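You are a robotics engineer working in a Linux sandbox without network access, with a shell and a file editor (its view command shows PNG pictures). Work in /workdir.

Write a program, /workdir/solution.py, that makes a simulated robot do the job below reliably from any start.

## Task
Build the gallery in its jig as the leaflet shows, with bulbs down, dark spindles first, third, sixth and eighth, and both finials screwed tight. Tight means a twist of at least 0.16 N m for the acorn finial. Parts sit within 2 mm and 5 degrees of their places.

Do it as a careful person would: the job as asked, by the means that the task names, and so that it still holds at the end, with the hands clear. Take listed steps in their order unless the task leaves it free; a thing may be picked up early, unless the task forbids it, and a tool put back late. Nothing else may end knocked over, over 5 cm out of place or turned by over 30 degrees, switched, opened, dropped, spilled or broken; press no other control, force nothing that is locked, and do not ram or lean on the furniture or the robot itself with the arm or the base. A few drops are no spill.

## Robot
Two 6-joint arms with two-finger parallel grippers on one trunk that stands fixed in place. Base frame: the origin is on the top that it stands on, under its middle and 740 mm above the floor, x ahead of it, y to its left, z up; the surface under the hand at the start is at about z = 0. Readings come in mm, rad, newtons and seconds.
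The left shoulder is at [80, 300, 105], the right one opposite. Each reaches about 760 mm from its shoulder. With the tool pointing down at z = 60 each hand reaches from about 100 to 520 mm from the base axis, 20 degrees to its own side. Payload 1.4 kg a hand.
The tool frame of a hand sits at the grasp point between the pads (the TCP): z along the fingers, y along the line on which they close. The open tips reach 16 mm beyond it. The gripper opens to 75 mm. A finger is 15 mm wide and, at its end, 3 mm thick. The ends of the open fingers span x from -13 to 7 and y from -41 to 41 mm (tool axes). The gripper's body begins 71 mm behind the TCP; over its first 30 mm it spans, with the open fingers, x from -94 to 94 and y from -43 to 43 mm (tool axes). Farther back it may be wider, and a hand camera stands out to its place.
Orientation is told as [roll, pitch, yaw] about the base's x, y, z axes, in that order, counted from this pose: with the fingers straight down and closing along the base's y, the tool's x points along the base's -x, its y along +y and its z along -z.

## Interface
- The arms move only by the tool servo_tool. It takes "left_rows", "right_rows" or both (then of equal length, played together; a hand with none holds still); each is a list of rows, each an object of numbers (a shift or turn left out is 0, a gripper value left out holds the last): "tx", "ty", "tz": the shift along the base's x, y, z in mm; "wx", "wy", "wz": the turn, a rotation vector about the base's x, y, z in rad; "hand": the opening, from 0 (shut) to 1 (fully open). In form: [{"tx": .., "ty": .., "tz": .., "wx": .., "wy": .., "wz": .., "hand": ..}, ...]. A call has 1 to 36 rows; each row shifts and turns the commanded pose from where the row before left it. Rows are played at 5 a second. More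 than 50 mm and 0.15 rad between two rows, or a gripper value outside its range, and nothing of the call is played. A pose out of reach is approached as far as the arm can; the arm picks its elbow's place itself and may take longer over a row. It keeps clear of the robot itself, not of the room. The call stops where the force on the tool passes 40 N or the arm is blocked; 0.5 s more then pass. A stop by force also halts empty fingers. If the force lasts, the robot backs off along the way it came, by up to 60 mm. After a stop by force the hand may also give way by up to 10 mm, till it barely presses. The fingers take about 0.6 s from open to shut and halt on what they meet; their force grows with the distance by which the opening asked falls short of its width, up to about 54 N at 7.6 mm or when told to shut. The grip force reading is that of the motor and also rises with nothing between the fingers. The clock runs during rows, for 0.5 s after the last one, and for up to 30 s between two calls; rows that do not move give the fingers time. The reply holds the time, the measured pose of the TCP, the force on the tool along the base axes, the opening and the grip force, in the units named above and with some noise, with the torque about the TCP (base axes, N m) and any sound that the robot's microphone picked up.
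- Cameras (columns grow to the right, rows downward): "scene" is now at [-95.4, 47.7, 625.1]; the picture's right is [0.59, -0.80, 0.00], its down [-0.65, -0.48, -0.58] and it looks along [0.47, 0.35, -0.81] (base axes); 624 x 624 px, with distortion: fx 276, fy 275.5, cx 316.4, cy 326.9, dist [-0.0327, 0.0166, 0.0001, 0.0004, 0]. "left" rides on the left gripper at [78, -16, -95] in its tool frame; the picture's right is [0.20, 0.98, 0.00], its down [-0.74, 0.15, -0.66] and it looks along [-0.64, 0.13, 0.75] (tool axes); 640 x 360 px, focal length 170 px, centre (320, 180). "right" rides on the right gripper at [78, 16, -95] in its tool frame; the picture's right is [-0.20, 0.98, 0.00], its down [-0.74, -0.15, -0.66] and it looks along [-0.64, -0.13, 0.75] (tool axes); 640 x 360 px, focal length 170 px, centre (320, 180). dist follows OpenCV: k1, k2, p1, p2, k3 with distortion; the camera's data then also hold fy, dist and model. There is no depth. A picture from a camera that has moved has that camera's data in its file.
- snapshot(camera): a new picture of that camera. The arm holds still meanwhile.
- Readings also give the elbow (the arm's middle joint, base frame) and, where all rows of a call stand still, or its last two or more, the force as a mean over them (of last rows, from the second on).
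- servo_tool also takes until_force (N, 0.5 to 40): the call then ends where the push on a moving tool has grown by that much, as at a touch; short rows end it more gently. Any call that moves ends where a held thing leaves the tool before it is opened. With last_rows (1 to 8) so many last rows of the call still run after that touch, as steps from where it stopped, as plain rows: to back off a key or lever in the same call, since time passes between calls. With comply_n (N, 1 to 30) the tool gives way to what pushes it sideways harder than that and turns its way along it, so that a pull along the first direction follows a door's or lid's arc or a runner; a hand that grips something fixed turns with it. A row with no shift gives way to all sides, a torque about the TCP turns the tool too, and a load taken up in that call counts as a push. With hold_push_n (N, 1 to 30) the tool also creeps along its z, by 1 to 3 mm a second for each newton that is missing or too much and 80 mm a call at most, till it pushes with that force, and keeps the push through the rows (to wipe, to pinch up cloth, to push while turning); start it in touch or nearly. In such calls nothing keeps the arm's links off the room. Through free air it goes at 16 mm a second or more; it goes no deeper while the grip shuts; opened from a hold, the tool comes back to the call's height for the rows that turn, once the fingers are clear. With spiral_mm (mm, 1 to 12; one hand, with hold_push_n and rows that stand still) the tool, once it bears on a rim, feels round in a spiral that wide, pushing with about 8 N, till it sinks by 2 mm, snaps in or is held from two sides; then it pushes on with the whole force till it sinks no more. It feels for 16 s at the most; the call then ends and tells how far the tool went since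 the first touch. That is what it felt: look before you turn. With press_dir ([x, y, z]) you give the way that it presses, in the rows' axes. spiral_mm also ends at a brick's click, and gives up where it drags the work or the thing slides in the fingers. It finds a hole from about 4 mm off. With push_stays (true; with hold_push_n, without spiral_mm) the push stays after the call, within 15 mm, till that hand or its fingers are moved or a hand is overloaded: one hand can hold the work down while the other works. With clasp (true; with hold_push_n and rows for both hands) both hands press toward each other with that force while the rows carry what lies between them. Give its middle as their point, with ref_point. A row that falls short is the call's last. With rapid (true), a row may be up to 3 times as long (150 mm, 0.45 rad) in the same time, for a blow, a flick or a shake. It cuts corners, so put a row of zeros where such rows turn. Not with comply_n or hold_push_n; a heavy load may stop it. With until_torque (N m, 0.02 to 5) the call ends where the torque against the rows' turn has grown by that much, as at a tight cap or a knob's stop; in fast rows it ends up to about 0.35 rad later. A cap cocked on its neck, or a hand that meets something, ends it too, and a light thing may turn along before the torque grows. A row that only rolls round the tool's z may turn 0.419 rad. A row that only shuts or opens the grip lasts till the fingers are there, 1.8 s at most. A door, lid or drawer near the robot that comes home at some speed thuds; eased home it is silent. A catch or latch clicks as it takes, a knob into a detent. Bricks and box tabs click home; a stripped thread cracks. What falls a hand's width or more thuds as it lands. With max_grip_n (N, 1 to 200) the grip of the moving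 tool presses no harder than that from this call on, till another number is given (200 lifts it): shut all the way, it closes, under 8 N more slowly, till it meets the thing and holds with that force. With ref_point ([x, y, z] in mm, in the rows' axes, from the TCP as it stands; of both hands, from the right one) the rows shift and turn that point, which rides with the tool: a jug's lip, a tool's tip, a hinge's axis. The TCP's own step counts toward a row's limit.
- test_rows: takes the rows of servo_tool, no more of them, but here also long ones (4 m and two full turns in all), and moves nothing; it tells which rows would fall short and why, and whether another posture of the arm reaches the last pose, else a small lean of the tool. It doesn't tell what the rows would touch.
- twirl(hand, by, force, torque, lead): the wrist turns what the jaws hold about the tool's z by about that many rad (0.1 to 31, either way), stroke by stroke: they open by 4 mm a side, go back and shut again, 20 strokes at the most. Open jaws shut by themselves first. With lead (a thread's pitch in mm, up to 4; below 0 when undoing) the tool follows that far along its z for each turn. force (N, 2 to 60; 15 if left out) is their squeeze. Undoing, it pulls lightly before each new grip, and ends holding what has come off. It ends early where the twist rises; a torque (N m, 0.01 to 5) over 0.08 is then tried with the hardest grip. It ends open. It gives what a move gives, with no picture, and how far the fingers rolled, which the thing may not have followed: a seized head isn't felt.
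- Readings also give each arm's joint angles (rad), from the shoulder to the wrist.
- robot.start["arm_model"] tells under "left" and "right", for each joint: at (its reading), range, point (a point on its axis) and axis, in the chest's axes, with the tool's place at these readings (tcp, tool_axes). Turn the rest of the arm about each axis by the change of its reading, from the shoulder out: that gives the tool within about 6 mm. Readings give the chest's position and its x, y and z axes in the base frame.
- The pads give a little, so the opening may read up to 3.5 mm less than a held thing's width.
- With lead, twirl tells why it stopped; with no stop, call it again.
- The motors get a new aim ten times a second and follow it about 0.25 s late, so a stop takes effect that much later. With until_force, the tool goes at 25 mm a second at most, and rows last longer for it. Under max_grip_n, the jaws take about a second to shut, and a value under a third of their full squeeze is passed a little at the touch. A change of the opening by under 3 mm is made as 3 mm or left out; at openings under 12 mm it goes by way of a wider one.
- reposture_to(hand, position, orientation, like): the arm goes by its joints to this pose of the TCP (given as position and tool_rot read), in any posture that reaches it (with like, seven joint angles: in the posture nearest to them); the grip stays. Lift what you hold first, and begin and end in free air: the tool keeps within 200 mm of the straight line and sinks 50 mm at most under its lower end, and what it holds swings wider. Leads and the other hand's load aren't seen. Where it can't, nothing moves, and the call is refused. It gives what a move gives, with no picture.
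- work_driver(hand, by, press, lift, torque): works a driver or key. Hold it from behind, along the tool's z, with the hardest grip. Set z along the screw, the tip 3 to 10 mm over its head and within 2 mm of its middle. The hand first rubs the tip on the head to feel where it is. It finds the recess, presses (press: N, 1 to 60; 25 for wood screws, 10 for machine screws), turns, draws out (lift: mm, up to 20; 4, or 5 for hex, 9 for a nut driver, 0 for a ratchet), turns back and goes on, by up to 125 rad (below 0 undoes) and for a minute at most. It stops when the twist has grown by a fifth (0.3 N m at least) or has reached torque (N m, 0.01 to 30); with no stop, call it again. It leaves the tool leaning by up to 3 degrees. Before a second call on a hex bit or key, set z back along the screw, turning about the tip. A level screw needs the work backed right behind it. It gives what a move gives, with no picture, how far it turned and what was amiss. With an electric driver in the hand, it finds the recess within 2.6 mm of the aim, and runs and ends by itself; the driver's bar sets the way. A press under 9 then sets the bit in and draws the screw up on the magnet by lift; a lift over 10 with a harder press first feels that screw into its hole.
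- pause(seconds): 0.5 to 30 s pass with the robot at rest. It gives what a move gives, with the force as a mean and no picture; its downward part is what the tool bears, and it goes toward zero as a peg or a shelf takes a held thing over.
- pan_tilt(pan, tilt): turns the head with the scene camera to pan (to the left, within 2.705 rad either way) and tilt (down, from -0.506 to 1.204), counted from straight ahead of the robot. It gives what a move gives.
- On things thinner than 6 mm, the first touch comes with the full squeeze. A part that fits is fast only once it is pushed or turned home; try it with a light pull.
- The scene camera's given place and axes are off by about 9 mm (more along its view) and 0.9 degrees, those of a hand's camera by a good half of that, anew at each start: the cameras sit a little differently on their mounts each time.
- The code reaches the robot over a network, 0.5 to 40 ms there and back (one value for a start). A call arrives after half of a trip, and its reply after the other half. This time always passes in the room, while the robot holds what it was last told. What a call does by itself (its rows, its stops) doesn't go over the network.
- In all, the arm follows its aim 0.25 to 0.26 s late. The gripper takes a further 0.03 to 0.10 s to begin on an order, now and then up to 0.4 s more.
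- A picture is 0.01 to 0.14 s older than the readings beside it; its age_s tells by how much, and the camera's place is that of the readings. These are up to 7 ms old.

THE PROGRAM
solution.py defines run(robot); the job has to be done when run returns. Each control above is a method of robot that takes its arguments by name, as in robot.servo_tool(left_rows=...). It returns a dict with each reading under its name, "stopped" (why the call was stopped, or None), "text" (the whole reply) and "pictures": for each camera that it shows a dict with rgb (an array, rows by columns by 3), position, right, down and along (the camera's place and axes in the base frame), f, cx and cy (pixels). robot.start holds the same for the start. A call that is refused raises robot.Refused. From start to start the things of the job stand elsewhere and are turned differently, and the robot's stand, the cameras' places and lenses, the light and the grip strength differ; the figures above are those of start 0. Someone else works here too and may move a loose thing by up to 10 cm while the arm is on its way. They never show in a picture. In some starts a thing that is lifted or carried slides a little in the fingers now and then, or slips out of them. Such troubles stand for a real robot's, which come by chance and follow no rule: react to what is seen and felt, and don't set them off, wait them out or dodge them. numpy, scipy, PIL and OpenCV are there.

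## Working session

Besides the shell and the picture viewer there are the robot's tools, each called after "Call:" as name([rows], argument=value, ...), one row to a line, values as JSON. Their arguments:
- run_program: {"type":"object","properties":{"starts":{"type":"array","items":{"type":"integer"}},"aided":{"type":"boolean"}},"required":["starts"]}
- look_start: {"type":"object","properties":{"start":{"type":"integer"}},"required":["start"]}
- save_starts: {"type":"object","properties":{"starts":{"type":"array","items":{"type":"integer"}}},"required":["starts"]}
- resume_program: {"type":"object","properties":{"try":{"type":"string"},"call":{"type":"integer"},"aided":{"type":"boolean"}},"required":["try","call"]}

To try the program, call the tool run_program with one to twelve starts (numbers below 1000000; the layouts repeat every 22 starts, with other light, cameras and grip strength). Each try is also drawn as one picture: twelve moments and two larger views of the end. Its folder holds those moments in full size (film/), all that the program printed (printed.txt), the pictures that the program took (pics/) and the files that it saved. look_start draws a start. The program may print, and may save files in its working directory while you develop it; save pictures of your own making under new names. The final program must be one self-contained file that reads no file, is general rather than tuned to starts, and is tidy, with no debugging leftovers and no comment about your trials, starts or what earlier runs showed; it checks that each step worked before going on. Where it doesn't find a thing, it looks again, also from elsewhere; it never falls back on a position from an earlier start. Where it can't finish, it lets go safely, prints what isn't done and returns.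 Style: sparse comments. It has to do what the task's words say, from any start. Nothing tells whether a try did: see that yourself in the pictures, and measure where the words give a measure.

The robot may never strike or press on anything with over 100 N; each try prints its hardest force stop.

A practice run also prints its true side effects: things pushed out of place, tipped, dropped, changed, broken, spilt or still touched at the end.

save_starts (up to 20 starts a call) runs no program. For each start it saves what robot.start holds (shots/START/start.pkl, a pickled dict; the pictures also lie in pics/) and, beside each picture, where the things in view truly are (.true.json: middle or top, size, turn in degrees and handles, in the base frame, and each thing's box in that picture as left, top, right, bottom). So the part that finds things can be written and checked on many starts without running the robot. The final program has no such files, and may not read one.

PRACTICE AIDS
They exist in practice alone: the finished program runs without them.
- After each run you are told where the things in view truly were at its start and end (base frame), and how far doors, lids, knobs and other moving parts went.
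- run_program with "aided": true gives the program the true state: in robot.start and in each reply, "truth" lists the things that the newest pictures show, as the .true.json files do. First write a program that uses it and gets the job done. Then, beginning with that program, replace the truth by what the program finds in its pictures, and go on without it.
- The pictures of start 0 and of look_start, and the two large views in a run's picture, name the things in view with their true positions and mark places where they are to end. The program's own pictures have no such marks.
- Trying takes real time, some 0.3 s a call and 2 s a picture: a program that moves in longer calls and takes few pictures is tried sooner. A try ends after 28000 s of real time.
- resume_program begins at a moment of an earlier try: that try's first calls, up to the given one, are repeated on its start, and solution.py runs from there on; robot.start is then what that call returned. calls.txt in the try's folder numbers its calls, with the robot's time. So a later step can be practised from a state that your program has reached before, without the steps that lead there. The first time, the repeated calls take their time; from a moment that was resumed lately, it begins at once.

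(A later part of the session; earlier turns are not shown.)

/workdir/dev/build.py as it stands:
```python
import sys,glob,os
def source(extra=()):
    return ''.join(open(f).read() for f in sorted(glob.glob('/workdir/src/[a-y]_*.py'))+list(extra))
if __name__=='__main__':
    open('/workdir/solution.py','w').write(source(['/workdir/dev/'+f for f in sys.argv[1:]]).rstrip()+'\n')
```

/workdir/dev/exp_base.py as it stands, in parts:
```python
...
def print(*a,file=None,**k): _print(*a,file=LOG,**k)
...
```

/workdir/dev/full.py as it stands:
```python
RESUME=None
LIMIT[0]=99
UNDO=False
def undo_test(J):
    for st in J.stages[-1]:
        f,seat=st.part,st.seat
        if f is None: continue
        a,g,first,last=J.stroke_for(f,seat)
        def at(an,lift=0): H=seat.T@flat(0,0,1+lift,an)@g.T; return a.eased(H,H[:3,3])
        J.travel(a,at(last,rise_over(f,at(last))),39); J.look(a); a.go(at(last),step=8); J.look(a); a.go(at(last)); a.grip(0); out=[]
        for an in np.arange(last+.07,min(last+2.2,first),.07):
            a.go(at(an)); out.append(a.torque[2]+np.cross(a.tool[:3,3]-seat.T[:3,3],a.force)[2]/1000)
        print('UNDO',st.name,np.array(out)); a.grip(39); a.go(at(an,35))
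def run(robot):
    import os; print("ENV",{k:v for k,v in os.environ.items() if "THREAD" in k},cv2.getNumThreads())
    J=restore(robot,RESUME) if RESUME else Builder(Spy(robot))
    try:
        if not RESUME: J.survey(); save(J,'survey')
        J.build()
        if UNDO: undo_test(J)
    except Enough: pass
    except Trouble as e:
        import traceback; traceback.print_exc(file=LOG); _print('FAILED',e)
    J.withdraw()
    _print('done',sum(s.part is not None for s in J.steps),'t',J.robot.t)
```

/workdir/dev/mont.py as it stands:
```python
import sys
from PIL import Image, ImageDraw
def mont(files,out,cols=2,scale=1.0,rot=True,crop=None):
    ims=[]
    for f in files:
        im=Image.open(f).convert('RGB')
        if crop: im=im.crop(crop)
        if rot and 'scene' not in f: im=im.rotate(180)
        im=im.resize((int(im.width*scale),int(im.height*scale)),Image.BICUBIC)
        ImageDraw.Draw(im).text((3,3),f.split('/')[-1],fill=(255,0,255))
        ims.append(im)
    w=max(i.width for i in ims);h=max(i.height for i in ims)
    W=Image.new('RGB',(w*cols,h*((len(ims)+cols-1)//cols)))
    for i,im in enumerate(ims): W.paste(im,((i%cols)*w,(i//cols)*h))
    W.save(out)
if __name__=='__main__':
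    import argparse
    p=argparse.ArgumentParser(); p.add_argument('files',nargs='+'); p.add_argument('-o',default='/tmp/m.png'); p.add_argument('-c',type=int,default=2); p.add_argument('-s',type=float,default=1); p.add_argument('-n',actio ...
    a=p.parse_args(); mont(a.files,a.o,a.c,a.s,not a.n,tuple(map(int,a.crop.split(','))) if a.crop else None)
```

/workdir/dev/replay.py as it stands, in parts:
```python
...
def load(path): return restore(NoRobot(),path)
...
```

View /tmp/m1.png

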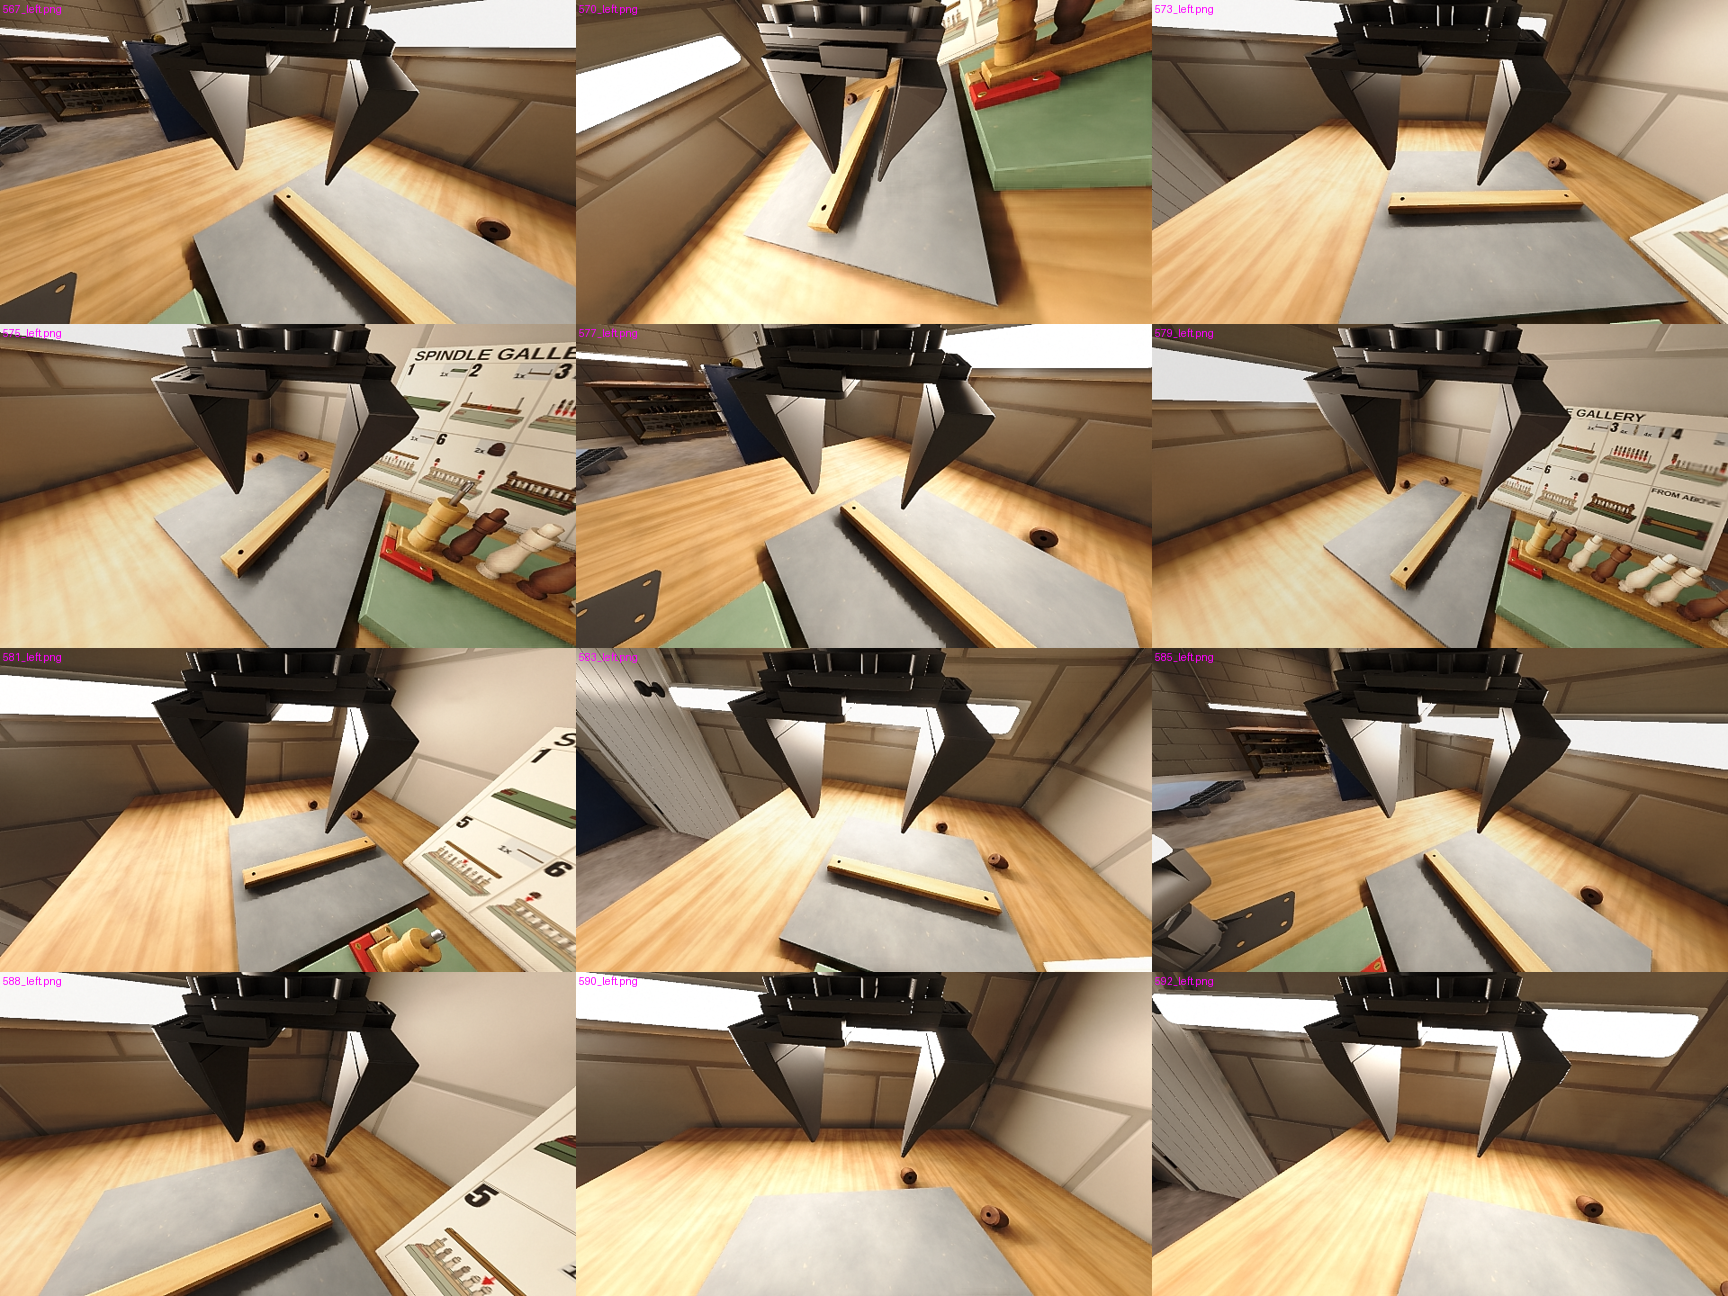

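View /tmp/m2.png

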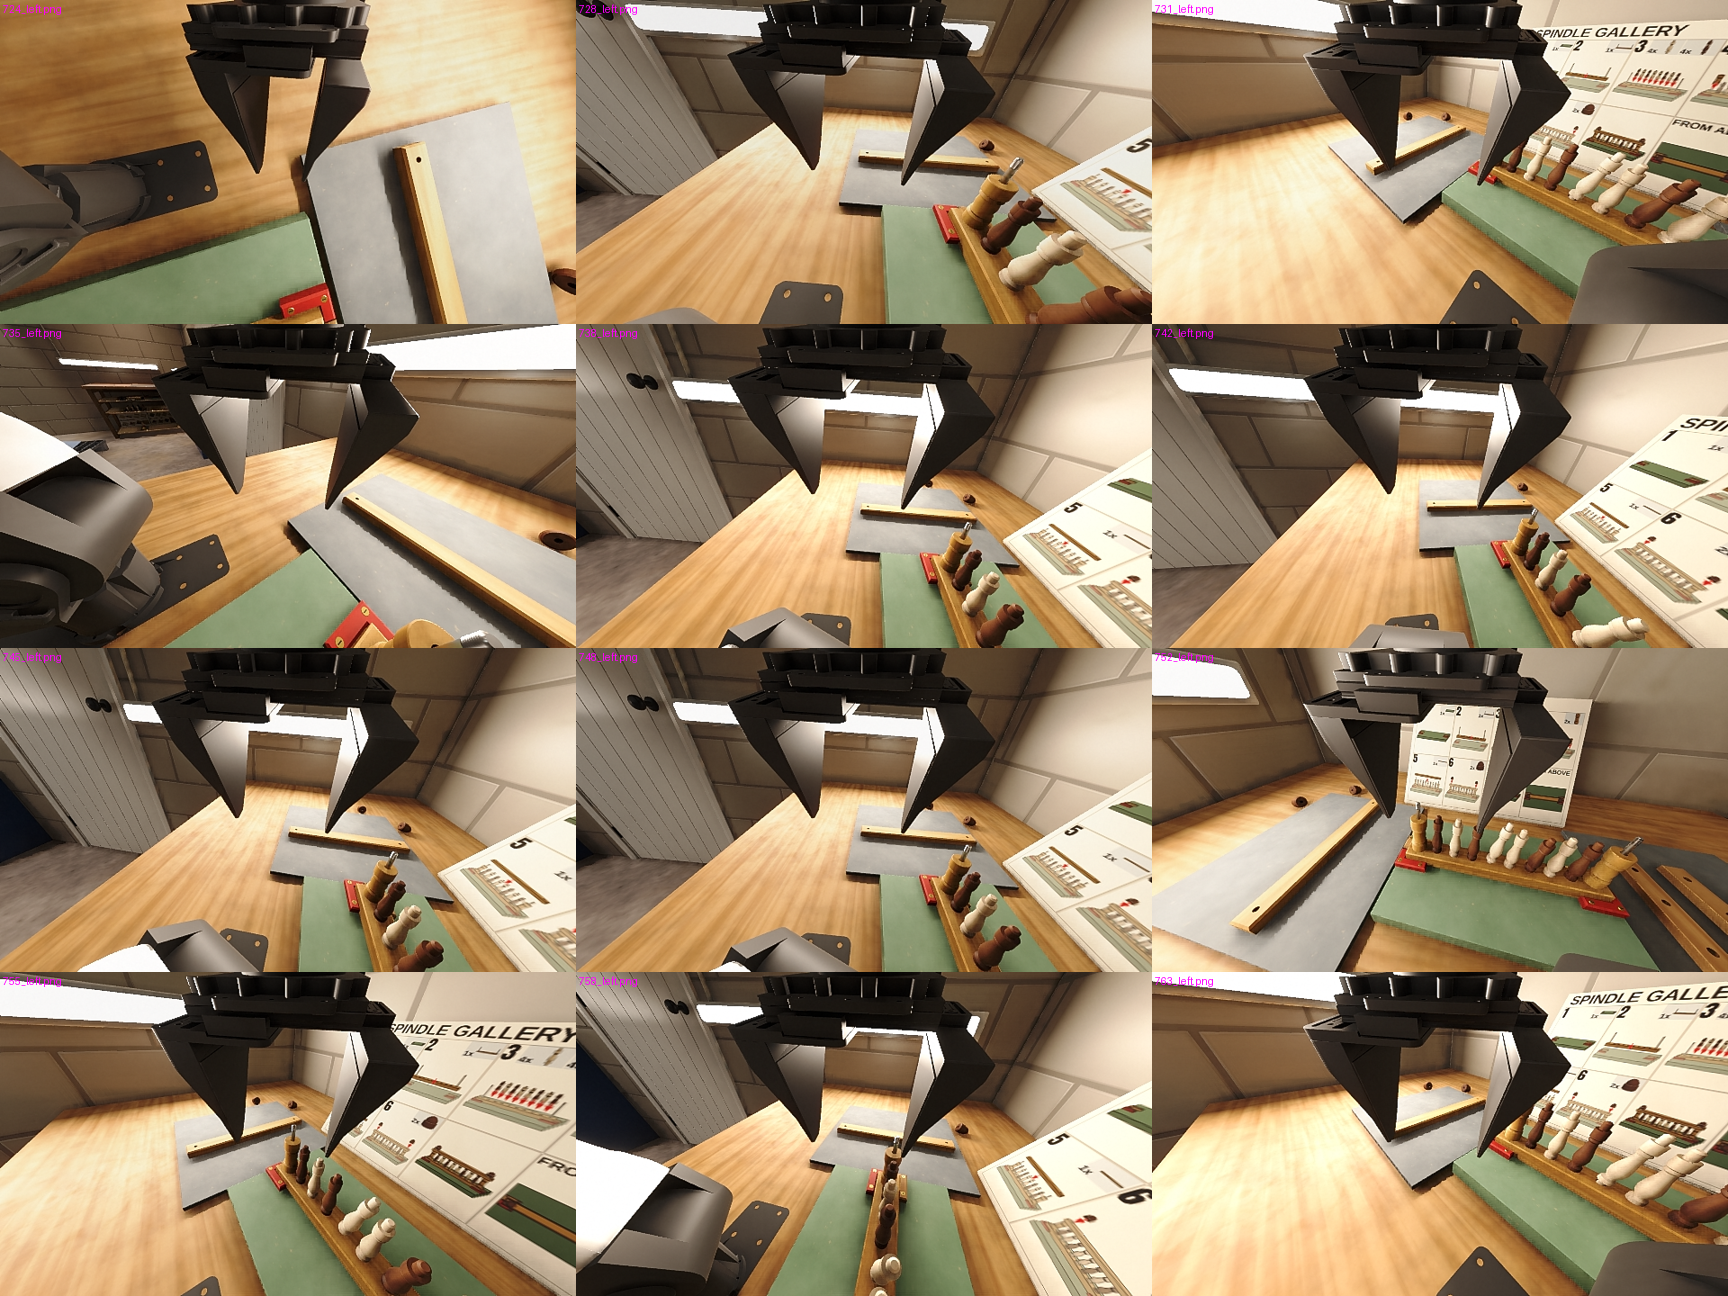

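```bash
cd /workdir && P=runs/040_start315/pics; python dev/mont.py $(for n in 594 596 599 602 604 606 608 610 614 617 619 621 623 625 627 629 631 633 635 637 639 642 646 648; do echo $P/${n}_left.png; done) -c 4 -s 0.7 -o /tmp/m1.png; python dev/mont.py $(for n in 650 652 654 657 660 662 664 666 669 671 673 675 677 691 693 695 697 702 704 706 708 710 712 715 718 721; do echo $P/${n}_left.png; done) -c 4 -s 0.7 -o /tmp/m2.png; cat src/f_planner.py src/e_arm.py
```

```text
# ---------------------------------------------------------------- planning

# Solids are a centre, half sizes, and whether they are round. These are the robot's mast and pedestals, with a margin.
FRAME = np.array([(0, 0, 350, 22, 22, 350, 1), (0, 0, 20, 55, 55, 20, 1), (60, 300, 70, 52, 52, 70, 1),
                  (60, -300, 70, 52, 52, 70, 1), (60, 300, 0, 45, 155, 45, 0), (60, -300, 0, 45, 155, 45, 0)], float)
BEYOND_TABLE = (500, -700, 0, 700, 300, 220, 0)


class Room:
    """The solids that a hand has to keep clear of."""

    def __init__(self, things, arms=()):
        rows = [(np.eye(4), solid) for solid in (*FRAME, BEYOND_TABLE)]
        rows += [(t.T, solid) for t in things for solid in t.shape.solids]
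        rows += [(pose(centre), (0, 0, 0, r, r, r, 1)) for arm in arms for centre, r in zip(*arm.balls())]
        self.centre = np.array([carry(T, solid[:3]) for T, solid in rows])
        self.axes = np.array([T[:3, :3] for T, _ in rows])
        self.half = np.array([solid[3:6] for _, solid in rows], float)
        self.round = np.array([solid[6] > 0 for _, solid in rows])

    def distances(self, points, among=slice(None)):
        v = np.abs((points - self.centre[among, None]) @ self.axes[among])
        drums = self.round[among]
        v[drums, :, 0], v[drums, :, 1] = np.hypot(v[drums, :, 0], v[drums, :, 1]), -1e3
        v -= self.half[among, None]
        return norm(np.maximum(v, 0)) + np.minimum(v.max(2), 0)

    def clearance(self, points, radii=0.0, most=30):
        middle = (points.min(0) + points.max(0)) / 2
        near = self.distances(middle[None])[:, 0] < (norm(points - middle) + radii).max() + most
        least = min((points[:, 2] - radii).min(), most)
        return min(least, (self.distances(points, near) - radii).min()) if near.any() else least

    def hand_clearance(self, T, side, width, most=30):
        return min(self.clearance(carry(T, balls[:, :3]), balls[:, 3], most) for balls in hand_balls(side, round(width)))


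def arm_room(room, q, side):
    """How far an arm keeps from the room and from its own hand, beyond what a route needs."""
    T, points, axes = chain(q, side)
    return min(room.clearance(*arm_balls(points, axes, side), 50) - 15, elbow_room(T, points, side))


def raised(q, side, by, backward=0):
    """A posture with the hand higher up: leaning outward and drawn inward as far as wrist and elbow need."""
    T = chain(q, side)[0]
    T = shifted(T, unit(Z - backward * T[:3, 2]) * by)
    for _ in range(70):
        up, out = joints(T, side), outward(T, side)
        if up[2] < min(q[2], 0.6):
            T = shifted(T, out * -3)
        elif overhang(up) < 45:
            T = shifted(T, out * 3)
        elif up[3] > HIGH[3] - 0.04:
            T = about(T[:3, 3], np.cross(out, Z) * 0.02) @ T
        else:
            return np.clip(up, LOW + 0.02, HIGH - 0.02)
    return q


def route(arm, room, goal, widths, load):
    """Legs of postures (up, across, down) with room to spare for hand, forearm and load, or None."""
    start, side, stand = joints(arm.sent, arm.side), arm.side, arm.stand()

    def measure(q):
        T, points, axes = chain(q + arm.offsets(gravity(*chain(q, side))), side)
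        T = stand @ T
        spare = [room.hand_clearance(T, side, width, 50) for width in widths]
        spare += [room.clearance(*arm_balls(points, axes, side), 50), elbow_room(T, points, side) + 12]
        return min(spare + [room.clearance(carry(T, points), 0, 50) for points in load])

    def passes(a, b, wanted):
        probe = [chain(q, side)[0] for q in np.linspace(a, b, 5)]
        sweep = 4 * max(norm(g[:3]) + 90 * norm(g[3:]) for g in map(gap, probe, probe[1:])) + 1e-6
        share = 0.0
        while share < 1:
            spare = measure(a + (b - a) * share) - wanted
            if spare < 0:
                return False
            share += (spare + 4) / sweep
        return True

    def ladder(q):
        rungs = [(q, measure(q))]
        for lift in (25, 30, 35, 40, 50, 60):
            ups = (raised(q, side, lift, backward) for backward in (0, 1, 9))
            q = next((up for up in ups if passes(q, up, min(rungs[0][1] - 2.5, 5))), None)
            if q is None:
                break
            rungs.append((q, measure(q)))
        return rungs

    ups, downs = ladder(start), ladder(goal)
    pairs = sorted(product(range(len(ups)), range(len(downs))), key=lambda ij: sum(ij) + max(ij))
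    for wanted, (i, j) in product((22, 12), pairs):
        (a, spare_a), (b, spare_b) = ups[i], downs[j]
        near, far = sorted((a, b), key=lambda q: norm((chain(q, side)[0][:3, 3] - base_of(side))[:2]))
        drawn_in = np.r_[0.8 * far[0] + 0.2 * near[0], near[1:]]
        for way in ([a, b], [a, drawn_in, b]):
            if min(spare_a, spare_b) > wanted + 2 and all(passes(p, q, wanted) for p, q in zip(way, way[1:])):
                return [[q for q, _ in ups[1:i + 1]], *([q] for q in way[1:]), [q for q, _ in downs[:j]][::-1]]
    return None


class Grip:
    """A way to hold a thing: the tool's pose in its frame, tilted in the fingers' plane, and the width there."""

    def __init__(self, height, width, tilt, pad, floor=-99.0, along=0.0, cost=0.0):
        R = turn(Y * -tilt) @ DOWN
        T = pose((along, 0, height) - R @ (Z * pad), R)
        self.T = shifted(T, Z * max(0, floor - carry(T, FINGER_TIP)[:, 2].min()))
        self.width, self.tilt, self.cost = width, tilt, cost + 1.5 * min(abs(tilt - 0.1), 1.2) ** 1.5

    def feels(self, opening):
        """Whether shut fingers read as they do with this grip."""
        return abs(opening + 1.2 - self.width) < 3


STEEP, SLANTED = np.radians(np.arange(-30, 51, 10)), np.radians(np.arange(-160, 161, 10))
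GRIPS = {
    'foot rail': [Grip(9, 36, t, 10, 4, x, abs(x) / 15) for t in STEEP for x in (0, -50, 50)],
    'top rail': [Grip(8, 30, t, 10, 3, x, abs(x) / 15) for t in STEEP for x in (0, -50, 50, -90, 90)],
    'spindle': [Grip(62, 14, t, 10) for t in STEEP] + [Grip(62, 14, t, 13, cost=2) for t in SLANTED]
    + [Grip(28, 16.5, t, 13, cost=4) for t in SLANTED if 0.8 < abs(t) < 2.3],
    'post': [Grip(53, 24, t, pad, cost=(pad - 9) / 2) for t in SLANTED[5:-5] for pad in (9, 12)],
    'finial': [Grip(8, 28, t, 10, 2.5) for t in STEEP] + [Grip(8, 28, t, pad, cost=pad / 2 - 4) for t in SLANTED for pad in (10, 13)],
}
WIDE, AJAR = 13, 7

# The moves of a thing onto itself. A post may also be turned upside down.
TURNS = {kind: np.array([flat(0, 0, 0, a) for a in np.arange(0, 6.28, np.pi if 'rail' in kind else np.pi / 12)]) for kind in GRIPS}
SYMMETRIES = {**TURNS, 'post': np.vstack([TURNS['post'], pose(Z * POST[-1][1], DOWN) @ TURNS['post']])}


def approach(H):
    """The steepest way up that keeps a thing between the fingers."""
    return unit(Z - H[:3, 1] * H[2, 1])


def stance_for(arm, room, poses, width, rises, sight=None):
    """The best of these tool poses, each to be kept along a way up. Returns cost and number, or None."""
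    back, side, ranked = inv(arm.stand()), arm.side, []
    offsets = arm.offsets(np.array([0, 8, 5, 1, 0, 0]))
    reach = norm(poses[:, :3, 3] - poses[:, :3, :3] @ TOOL - base_of(side) - SHOULDER * Z)
    for k in np.nonzero((poses[:, 2, 2] < -0.2) & (np.abs(poses[:, 2, 1]) < 0.6) & (reach < 620))[0]:
        H = poses[k]
        q = joints(back @ H, side) - offsets
        if leeway(q) > 0.04:
            up = joints(back @ shifted(H, approach(H) * rises[-1]), side) - offsets
            excess = max(0, up[3] - HIGH[3] + 0.15)
            up[3] -= excess
            spare = min(leeway(q), leeway(up))
            if spare > 0.04 and excess < 0.3 and q[2] > 0.6 and up[2] > 0.51:
                strain = 0.2 * abs(q[5]) + 0.5 * abs(q[4] - np.pi / 2) + 0.2 / (q[2] - 0.45)
                ranked.append((strain + 0.08 / spare + 5 * excess, k))
    best = None
    for cost, k in sorted(ranked):
        if best is not None and cost + 0.5 > best[0]:
            break
        H = poses[k]
        clear = min(room.hand_clearance(shifted(H, approach(H) * rise), side, width) for rise in rises)
        clear = min(clear, arm_room(room, joints(back @ H, side), side))
        cost += 4 / max(clear, 0.8) + 4 * max(0.8 - clear, 0)
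        if sight is not None:
            line = np.linspace(sight, carry(H, arm.mount[:3, 3]), 12)[2:]
            cost += 0.15 * max(0, 12 - room.clearance(line))
        if clear > -2.5 and (best is None or cost < best[0]):
            best = cost, k
    return best


# ---------------------------------------------------------------- moving an arm

ALLOWANCE = np.array([4, 4, 4, 0.02, 0.02, 0.025])
GRAIN = np.repeat([10, 10000], 3)  # the robot's steps to a mm and to a rad


class Trouble(Exception):
    """A step did not work."""


def glide(start, goal, step):
    """Poses on the straight way from start to goal."""
    twist = gap(start, goal)
    count = int(max(norm(twist[:3]) / step, norm(twist[3:]) / min(0.146, step / 150))) + 1
    return [nudged(start, twist * (k + 1) / count) for k in range(count)]


class Arm(Body):
    """One arm. Poses given to it are true ones; it sends the readings that lead there."""

    def __init__(self, robot, world, name):
        super().__init__(1 if name == 'left' else -1)
        self.robot, self.world, self.name, self.held, self.hold = robot, world, name, None, None
        world.enlist(self, self.prior())
        self.read(robot.start)
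        self.mount = inv(self.reading) @ View(robot.start['pictures'][name]).T
        self.sent, self.allowance, self.ready = self.reading, np.zeros(6), False

    def read(self, reply):
        roll, pitch, yaw = reply[self.name + '_tool_rot']
        self.reading = pose(reply[self.name + '_position'], turn(Z * yaw) @ turn(Y * pitch) @ turn(X * roll) @ DOWN)
        self.q, self.width = joints(self.reading, self.side), reply[self.name + '_grip_width']
        self.force = np.array(reply.get(self.name + '_mean force', reply[self.name + '_ft_force']))
        self.torque, self.reply = np.array(reply[self.name + '_wrist_torque']), reply

    def hulls(self):
        return [on_finger(part, sign, self.width) for part in (FINGER_TIP, FINGER_ROOT) for sign in (-1, 1)] + [PALM]

    def play(self, poses, width=None, **options):
        """Plays poses of the readings' frame as rows. Returns whether all of them were played."""
        poses = [T for start, goal in zip([self.sent, *poses], poses) for T in glide(start, goal, 48)]
        for first in range(0, len(poses), 36):
            rows, moved, last, sense = [], 0.0, self.sent, self.sense
            for T in poses[first:first + 36]:
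                q = joints(T, self.side)
                if leeway(q) < -0.08:
                    raise Trouble('a pose is out of reach')
                if leeway(q) < 0.01:
                    q = np.clip(q, LOW + 0.01, HIGH - 0.01)
                    T = chain(q, self.side)[0]
                twist = np.round(gap(last, T) * GRAIN) / GRAIN
                rows.append(dict(zip(('tx', 'ty', 'tz', 'wx', 'wy', 'wz'), twist.tolist())))
                if width is not None:
                    rows[-1]['hand'] = float(min(width / FULL_OPEN, 1))
                step = q - joints(last, self.side)
                last, sense, moved = nudged(last, twist), np.clip(sense + step / 0.004, -1, 1), moved + np.abs(step).max()
            try:
                reply = self.robot.servo_tool(**{self.name + '_rows': rows}, **options)
            except self.robot.Refused as refusal:
                raise Trouble(f'a move was refused ({refusal})')
            self.read(reply)
            self.sent, self.sense = last, sense
            self.world.fade(self, 0.99 * np.exp(-moved / 0.5))
            stopped = reply['stopped'] or 'out of reach' in reply['text']
            if stopped:
                self.sent = self.reading
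            if self.held is not None and self.width < 4:
                thing, self.held = self.held, None
                thing.lose()
                raise Trouble(f'the {thing.kind} has slipped out of the fingers')
            if stopped:
                return False
        return True

    def go(self, T, step=15, **options):
        return self.play(glide(self.sent, chain(self.aim(T), self.side)[0], step), **options)

    def follow(self, postures, pace=1.0, **options):
        """Moves through these postures, easing in and out."""
        ends = [joints(self.sent, self.side), *postures]
        path = np.vstack([np.linspace(a, b, 12, endpoint=False) for a, b in zip(ends, postures)] + [ends[-1]])
        probe = [chain(q, self.side)[0] for q in path]
        steps = np.array([gap(a, b) for a, b in zip(probe, probe[1:])])
        rows = np.r_[0, np.cumsum(np.maximum(norm(steps[:, :3]) / 44, norm(steps[:, 3:]) / 0.135) / pace + 1e-9)]
        k = np.arange(int(rows[-1]) + 3)
        done = np.cumsum(np.minimum(np.minimum(k + 1, len(k) - k) / 3, 1))
        return self.play([chain([np.interp(s, rows, angles) for angles in path.T], self.side)[0]
                          for s in done * rows[-1] / done[-1]], **options)

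    def eased(self, T, pivot):
        """T, leaning outward about the pivot as far as the wrist needs at that height."""
        for _ in range(5):
            T = about(pivot, np.cross(outward(T, self.side), Z) * max(0, self.aim(T)[3] - HIGH[3] + 0.035)) @ T
        return T

    def steer(self, T, **options):
        """Goes to T with the allowance for the joints' friction, and learns that anew."""
        ok = self.go(nudged(T, self.allowance), **options)
        miss = gap(self.tool, T)
        self.allowance = np.clip(self.allowance + 0.6 * miss, -ALLOWANCE, ALLOWANCE)
        return miss if ok else None

    def settle(self, T):
        for _ in range(3):
            miss = self.steer(T)
            if miss is None or norm(miss[:3]) < 0.9:
                break

    def grip(self, width):
        self.play([self.sent] * (3 if width else 5), width)

    def relax(self):
        """In free air: takes up an offset between the poses sent and those reached."""
        self.allowance = np.zeros(6)
        if (np.abs(gap(self.sent, self.reading)) > ALLOWANCE).any():
            self.sent = self.reading

    def snapshot(self):
        return View(self.robot.snapshot(camera=self.name)['pictures'][self.name], self)

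    def balls(self):
        """Centres and radii of balls that cover the whole arm."""
        T, points, axes = chain(self.q, self.side)
        centres, radii = arm_balls(points, axes, self.side)
        upper, hand = np.linspace(points[1], points[2], 5), carry(T, [(0, 0, -20), (-45, 0, -90), (45, 0, -90), (-44, 0, -150)])
        return np.vstack([centres, upper, hand]), np.r_[radii, [50] * 9]
```

View /tmp/m1.png

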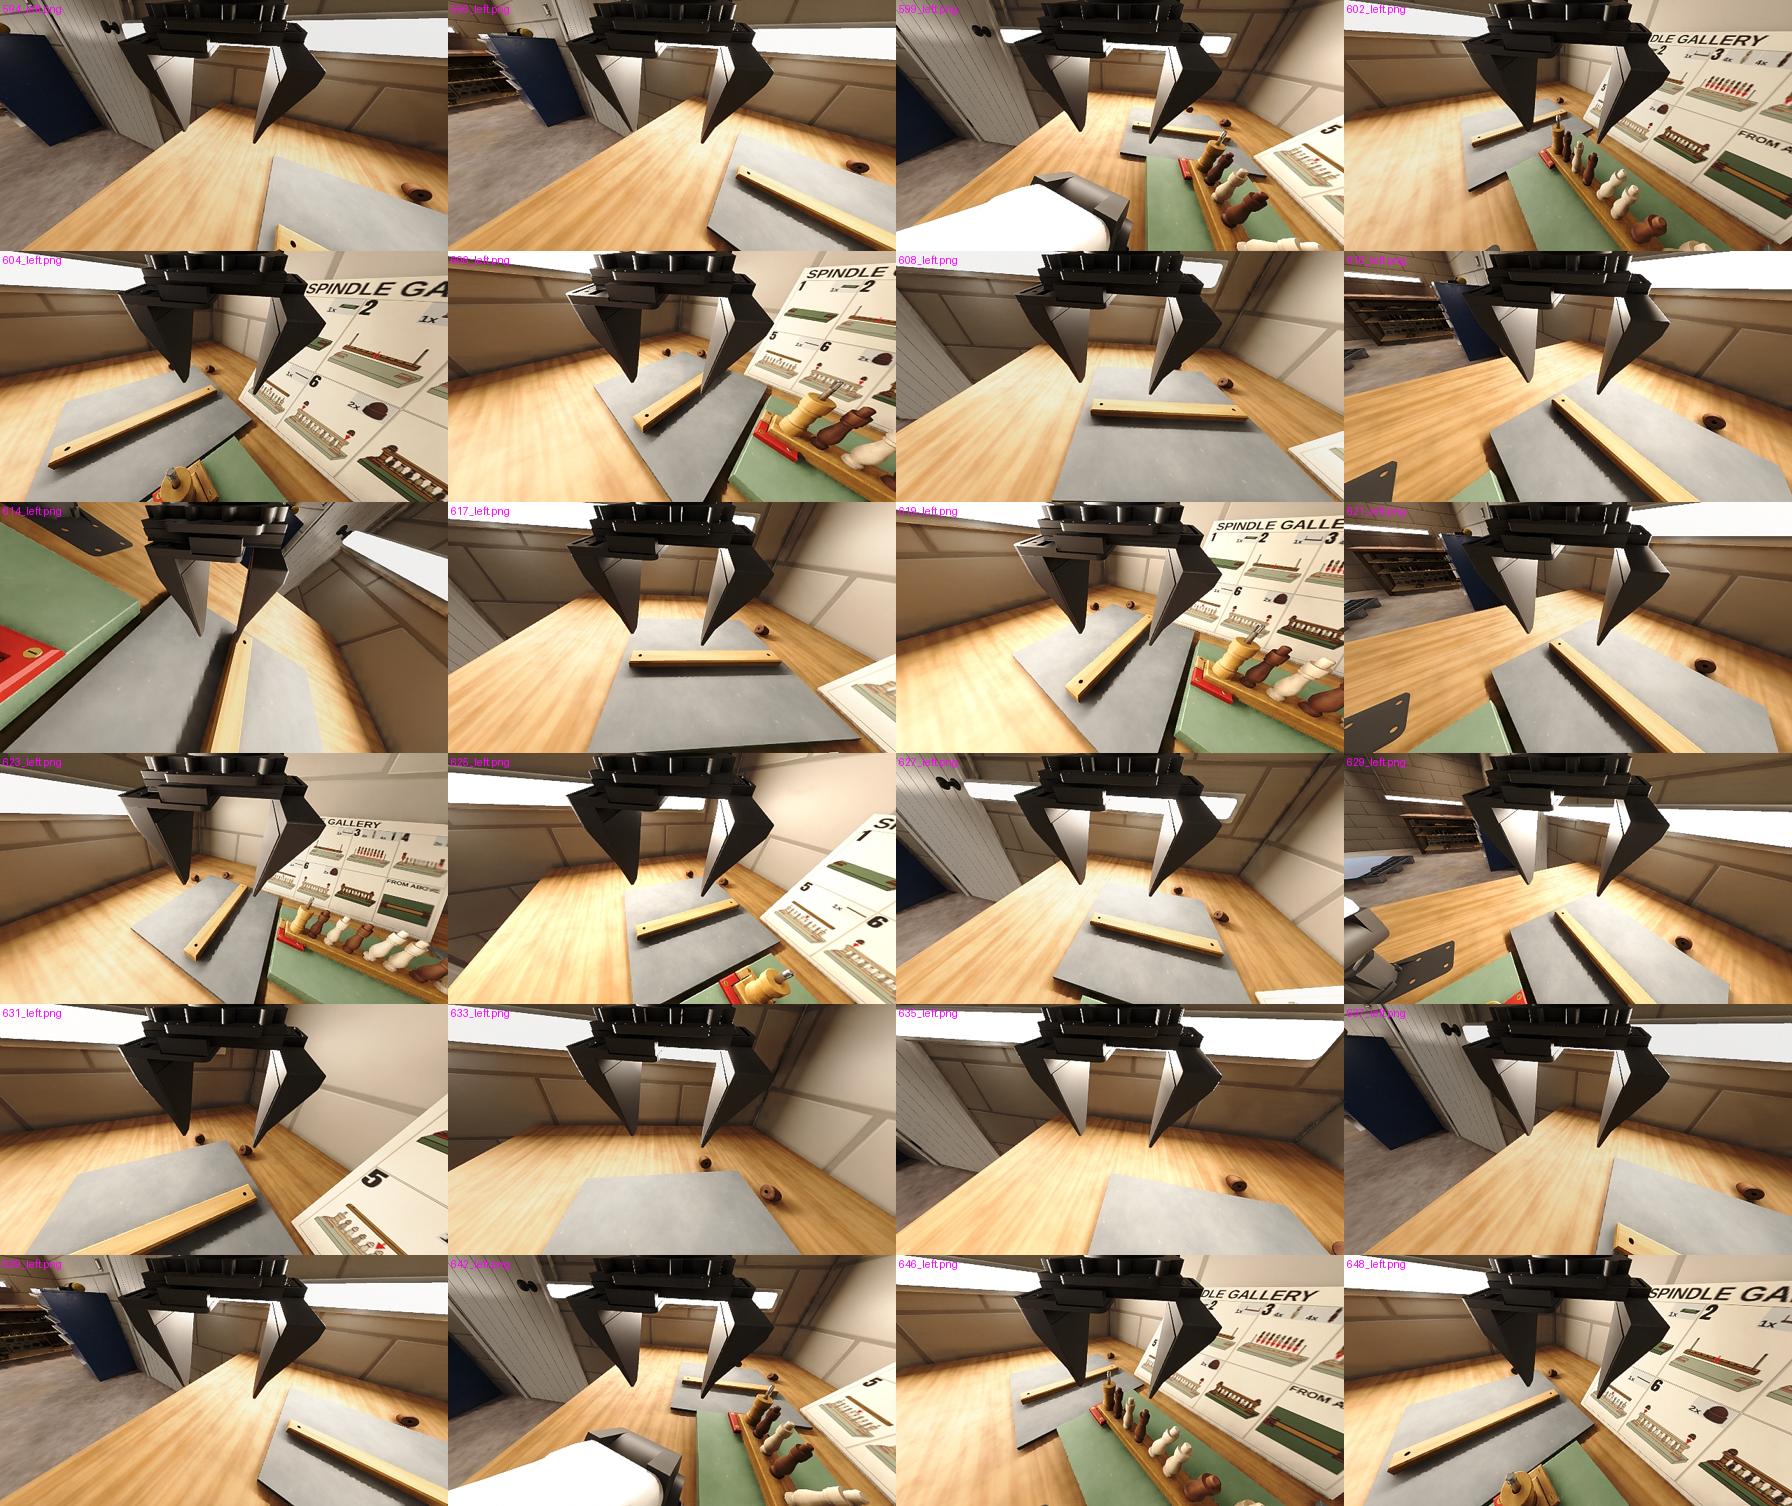

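View /tmp/m2.png

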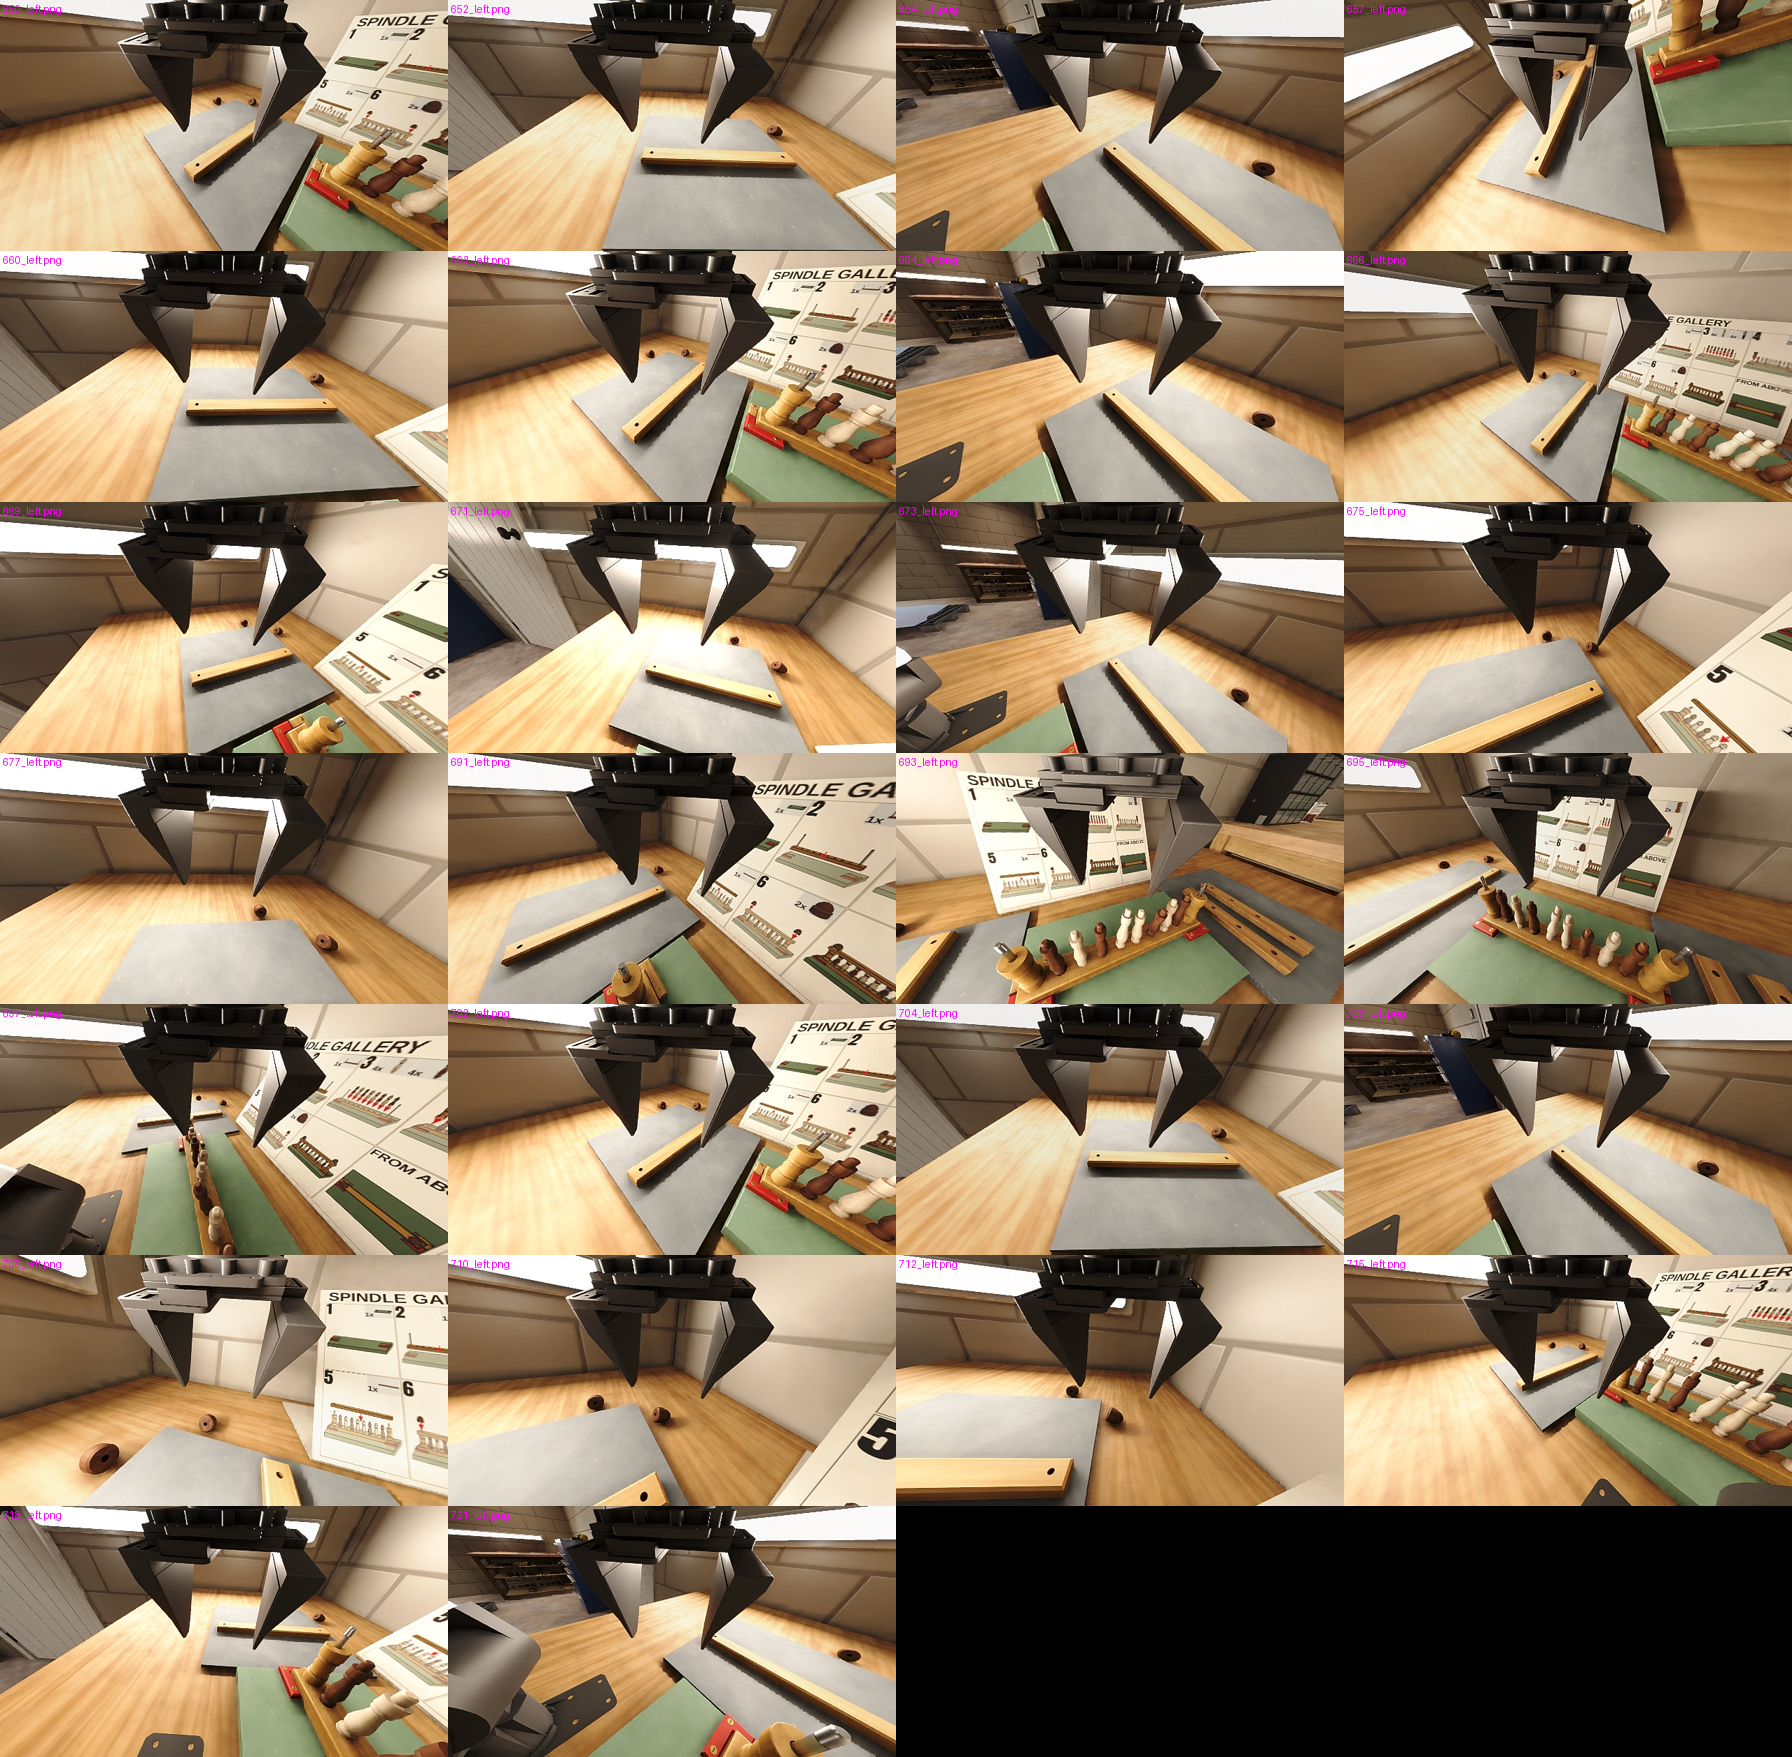

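```bash
cd /workdir && python - <<'E'
import json
for n in (338,340,383,385,396,401,406,412,419,426,431,439,446,456,462,471,478,482):
    j=json.load(open('runs/040_start315/pics/%03d_left.json'%n)); print(n,j['position'],j['along'])
E
grep -H "LETGO" runs/0[2-3]*/log.txt | awk '$4+0>2.5' | head -40; grep -h "LETGO post" runs/0[2-3]*/log.txt | wc -l; grep -n "HIGH\b.*=\|^POST\|^RODS\|TENON" src/a_geometry.py | head
```

```text
338 [209.2, 345.0, 256.3] [0.1978, 0.9276, -0.3169]
340 [208.5, 344.9, 247.1] [0.1965, 0.9278, -0.317]
383 [188.1, 265.4, 307.5] [0.1436, -0.4449, -0.884]
385 [188.3, 250.8, 302.0] [0.138, -0.3672, -0.9198]
396 [189.0, 232.4, 295.3] [0.1468, -0.2568, -0.9552]
401 [191.0, 230.7, 295.9] [0.1371, -0.2465, -0.9594]
406 [192.2, 230.8, 296.3] [0.1338, -0.2439, -0.9605]
412 [191.3, 230.0, 295.6] [0.14, -0.2388, -0.961]
419 [188.4, 232.5, 295.7] [0.1628, -0.2487, -0.9548]
426 [184.2, 239.2, 293.3] [0.181, -0.2856, -0.9411]
431 [186.5, 231.5, 294.4] [0.1806, -0.2365, -0.9547]
439 [184.6, 237.0, 293.7] [0.1926, -0.2623, -0.9456]
446 [181.6, 236.1, 294.3] [0.2033, -0.2586, -0.9443]
456 [184.4, 232.9, 292.9] [0.2046, -0.2376, -0.9496]
462 [179.3, 241.6, 294.8] [0.2263, -0.2791, -0.9332]
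471 [181.6, 232.6, 292.4] [0.2248, -0.2287, -0.9472]
478 [178.5, 238.4, 290.4] [0.2451, -0.2556, -0.9352]
482 [172.5, 273.3, 307.4] [0.2707, -0.4993, -0.8231]
runs/025_start44/log.txt:LETGO finial left 6.3 lost match 1.00
runs/029_start46/log.txt:LETGO spindle left 5.7 [0.13 0.72 0.  ] match 0.95
runs/029_start51/log.txt:LETGO post left 78.8 [0.42 0.4  0.01] match 0.79
runs/036_start101/log.txt:LETGO post left 76.5 [ 0.03 -0.64  0.01] match 0.89
runs/039_start120/log.txt:LETGO post left 49.0 [0.42 1.81 0.03] match 0.75
110
200:FOOT_HIGH, TOP_HIGH, POST_HIGH, ROD_HIGH, TENON = 20.0, 16.0, 60.0, 106.0, 9.0
202:RODS = (-127.0, 127.0)
233:POST = [(0, 0), (11.7, 0), (11.7, 12.4), (9.3, 15), (9.7, 30), (9.3, 45), (11.7, 47.6), (11.7, 59.8), (0, 59.8)]
241:                       holes=[(x, 0, FOOT_HIGH, 4.1, 1) for x in HOLES], drums=[(x, 0, 3, 20, ROD_HIGH) for x in RODS]),
244:    'post': Shape(lathes=[(0, 0, POST)], holes=[(0, 0, POST_HIGH, 3, 1), (0, 0, 0, 3, -1)], drums=[(0, 0, 12, 0, 60)]),
```

```bash
cd /workdir && P=runs/040_start315/pics; python dev/mont.py $P/485_left.png $P/487_left.png $P/490_left.png $P/501_left.png -c 2 -s 3 --crop 220,60,480,240 -o /tmp/m1.png; python dev/mont.py $P/517_left.png $P/521_left.png $P/546_left.png $P/579_left.png -c 2 -s 1.4 -o /tmp/m2.png; python dev/build.py devlib.py exp_base.py full.py; head -c 300 solution.py
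```

```text
"""Builds the spindle gallery in its jig. Lengths are in mm, angles in rad."""
from contextlib import suppress
from functools import lru_cache
from itertools import product

import cv2
import numpy as np

EYE = np.eye(3)
X, Y, Z = EYE


# -------------------------------------------------------------
```

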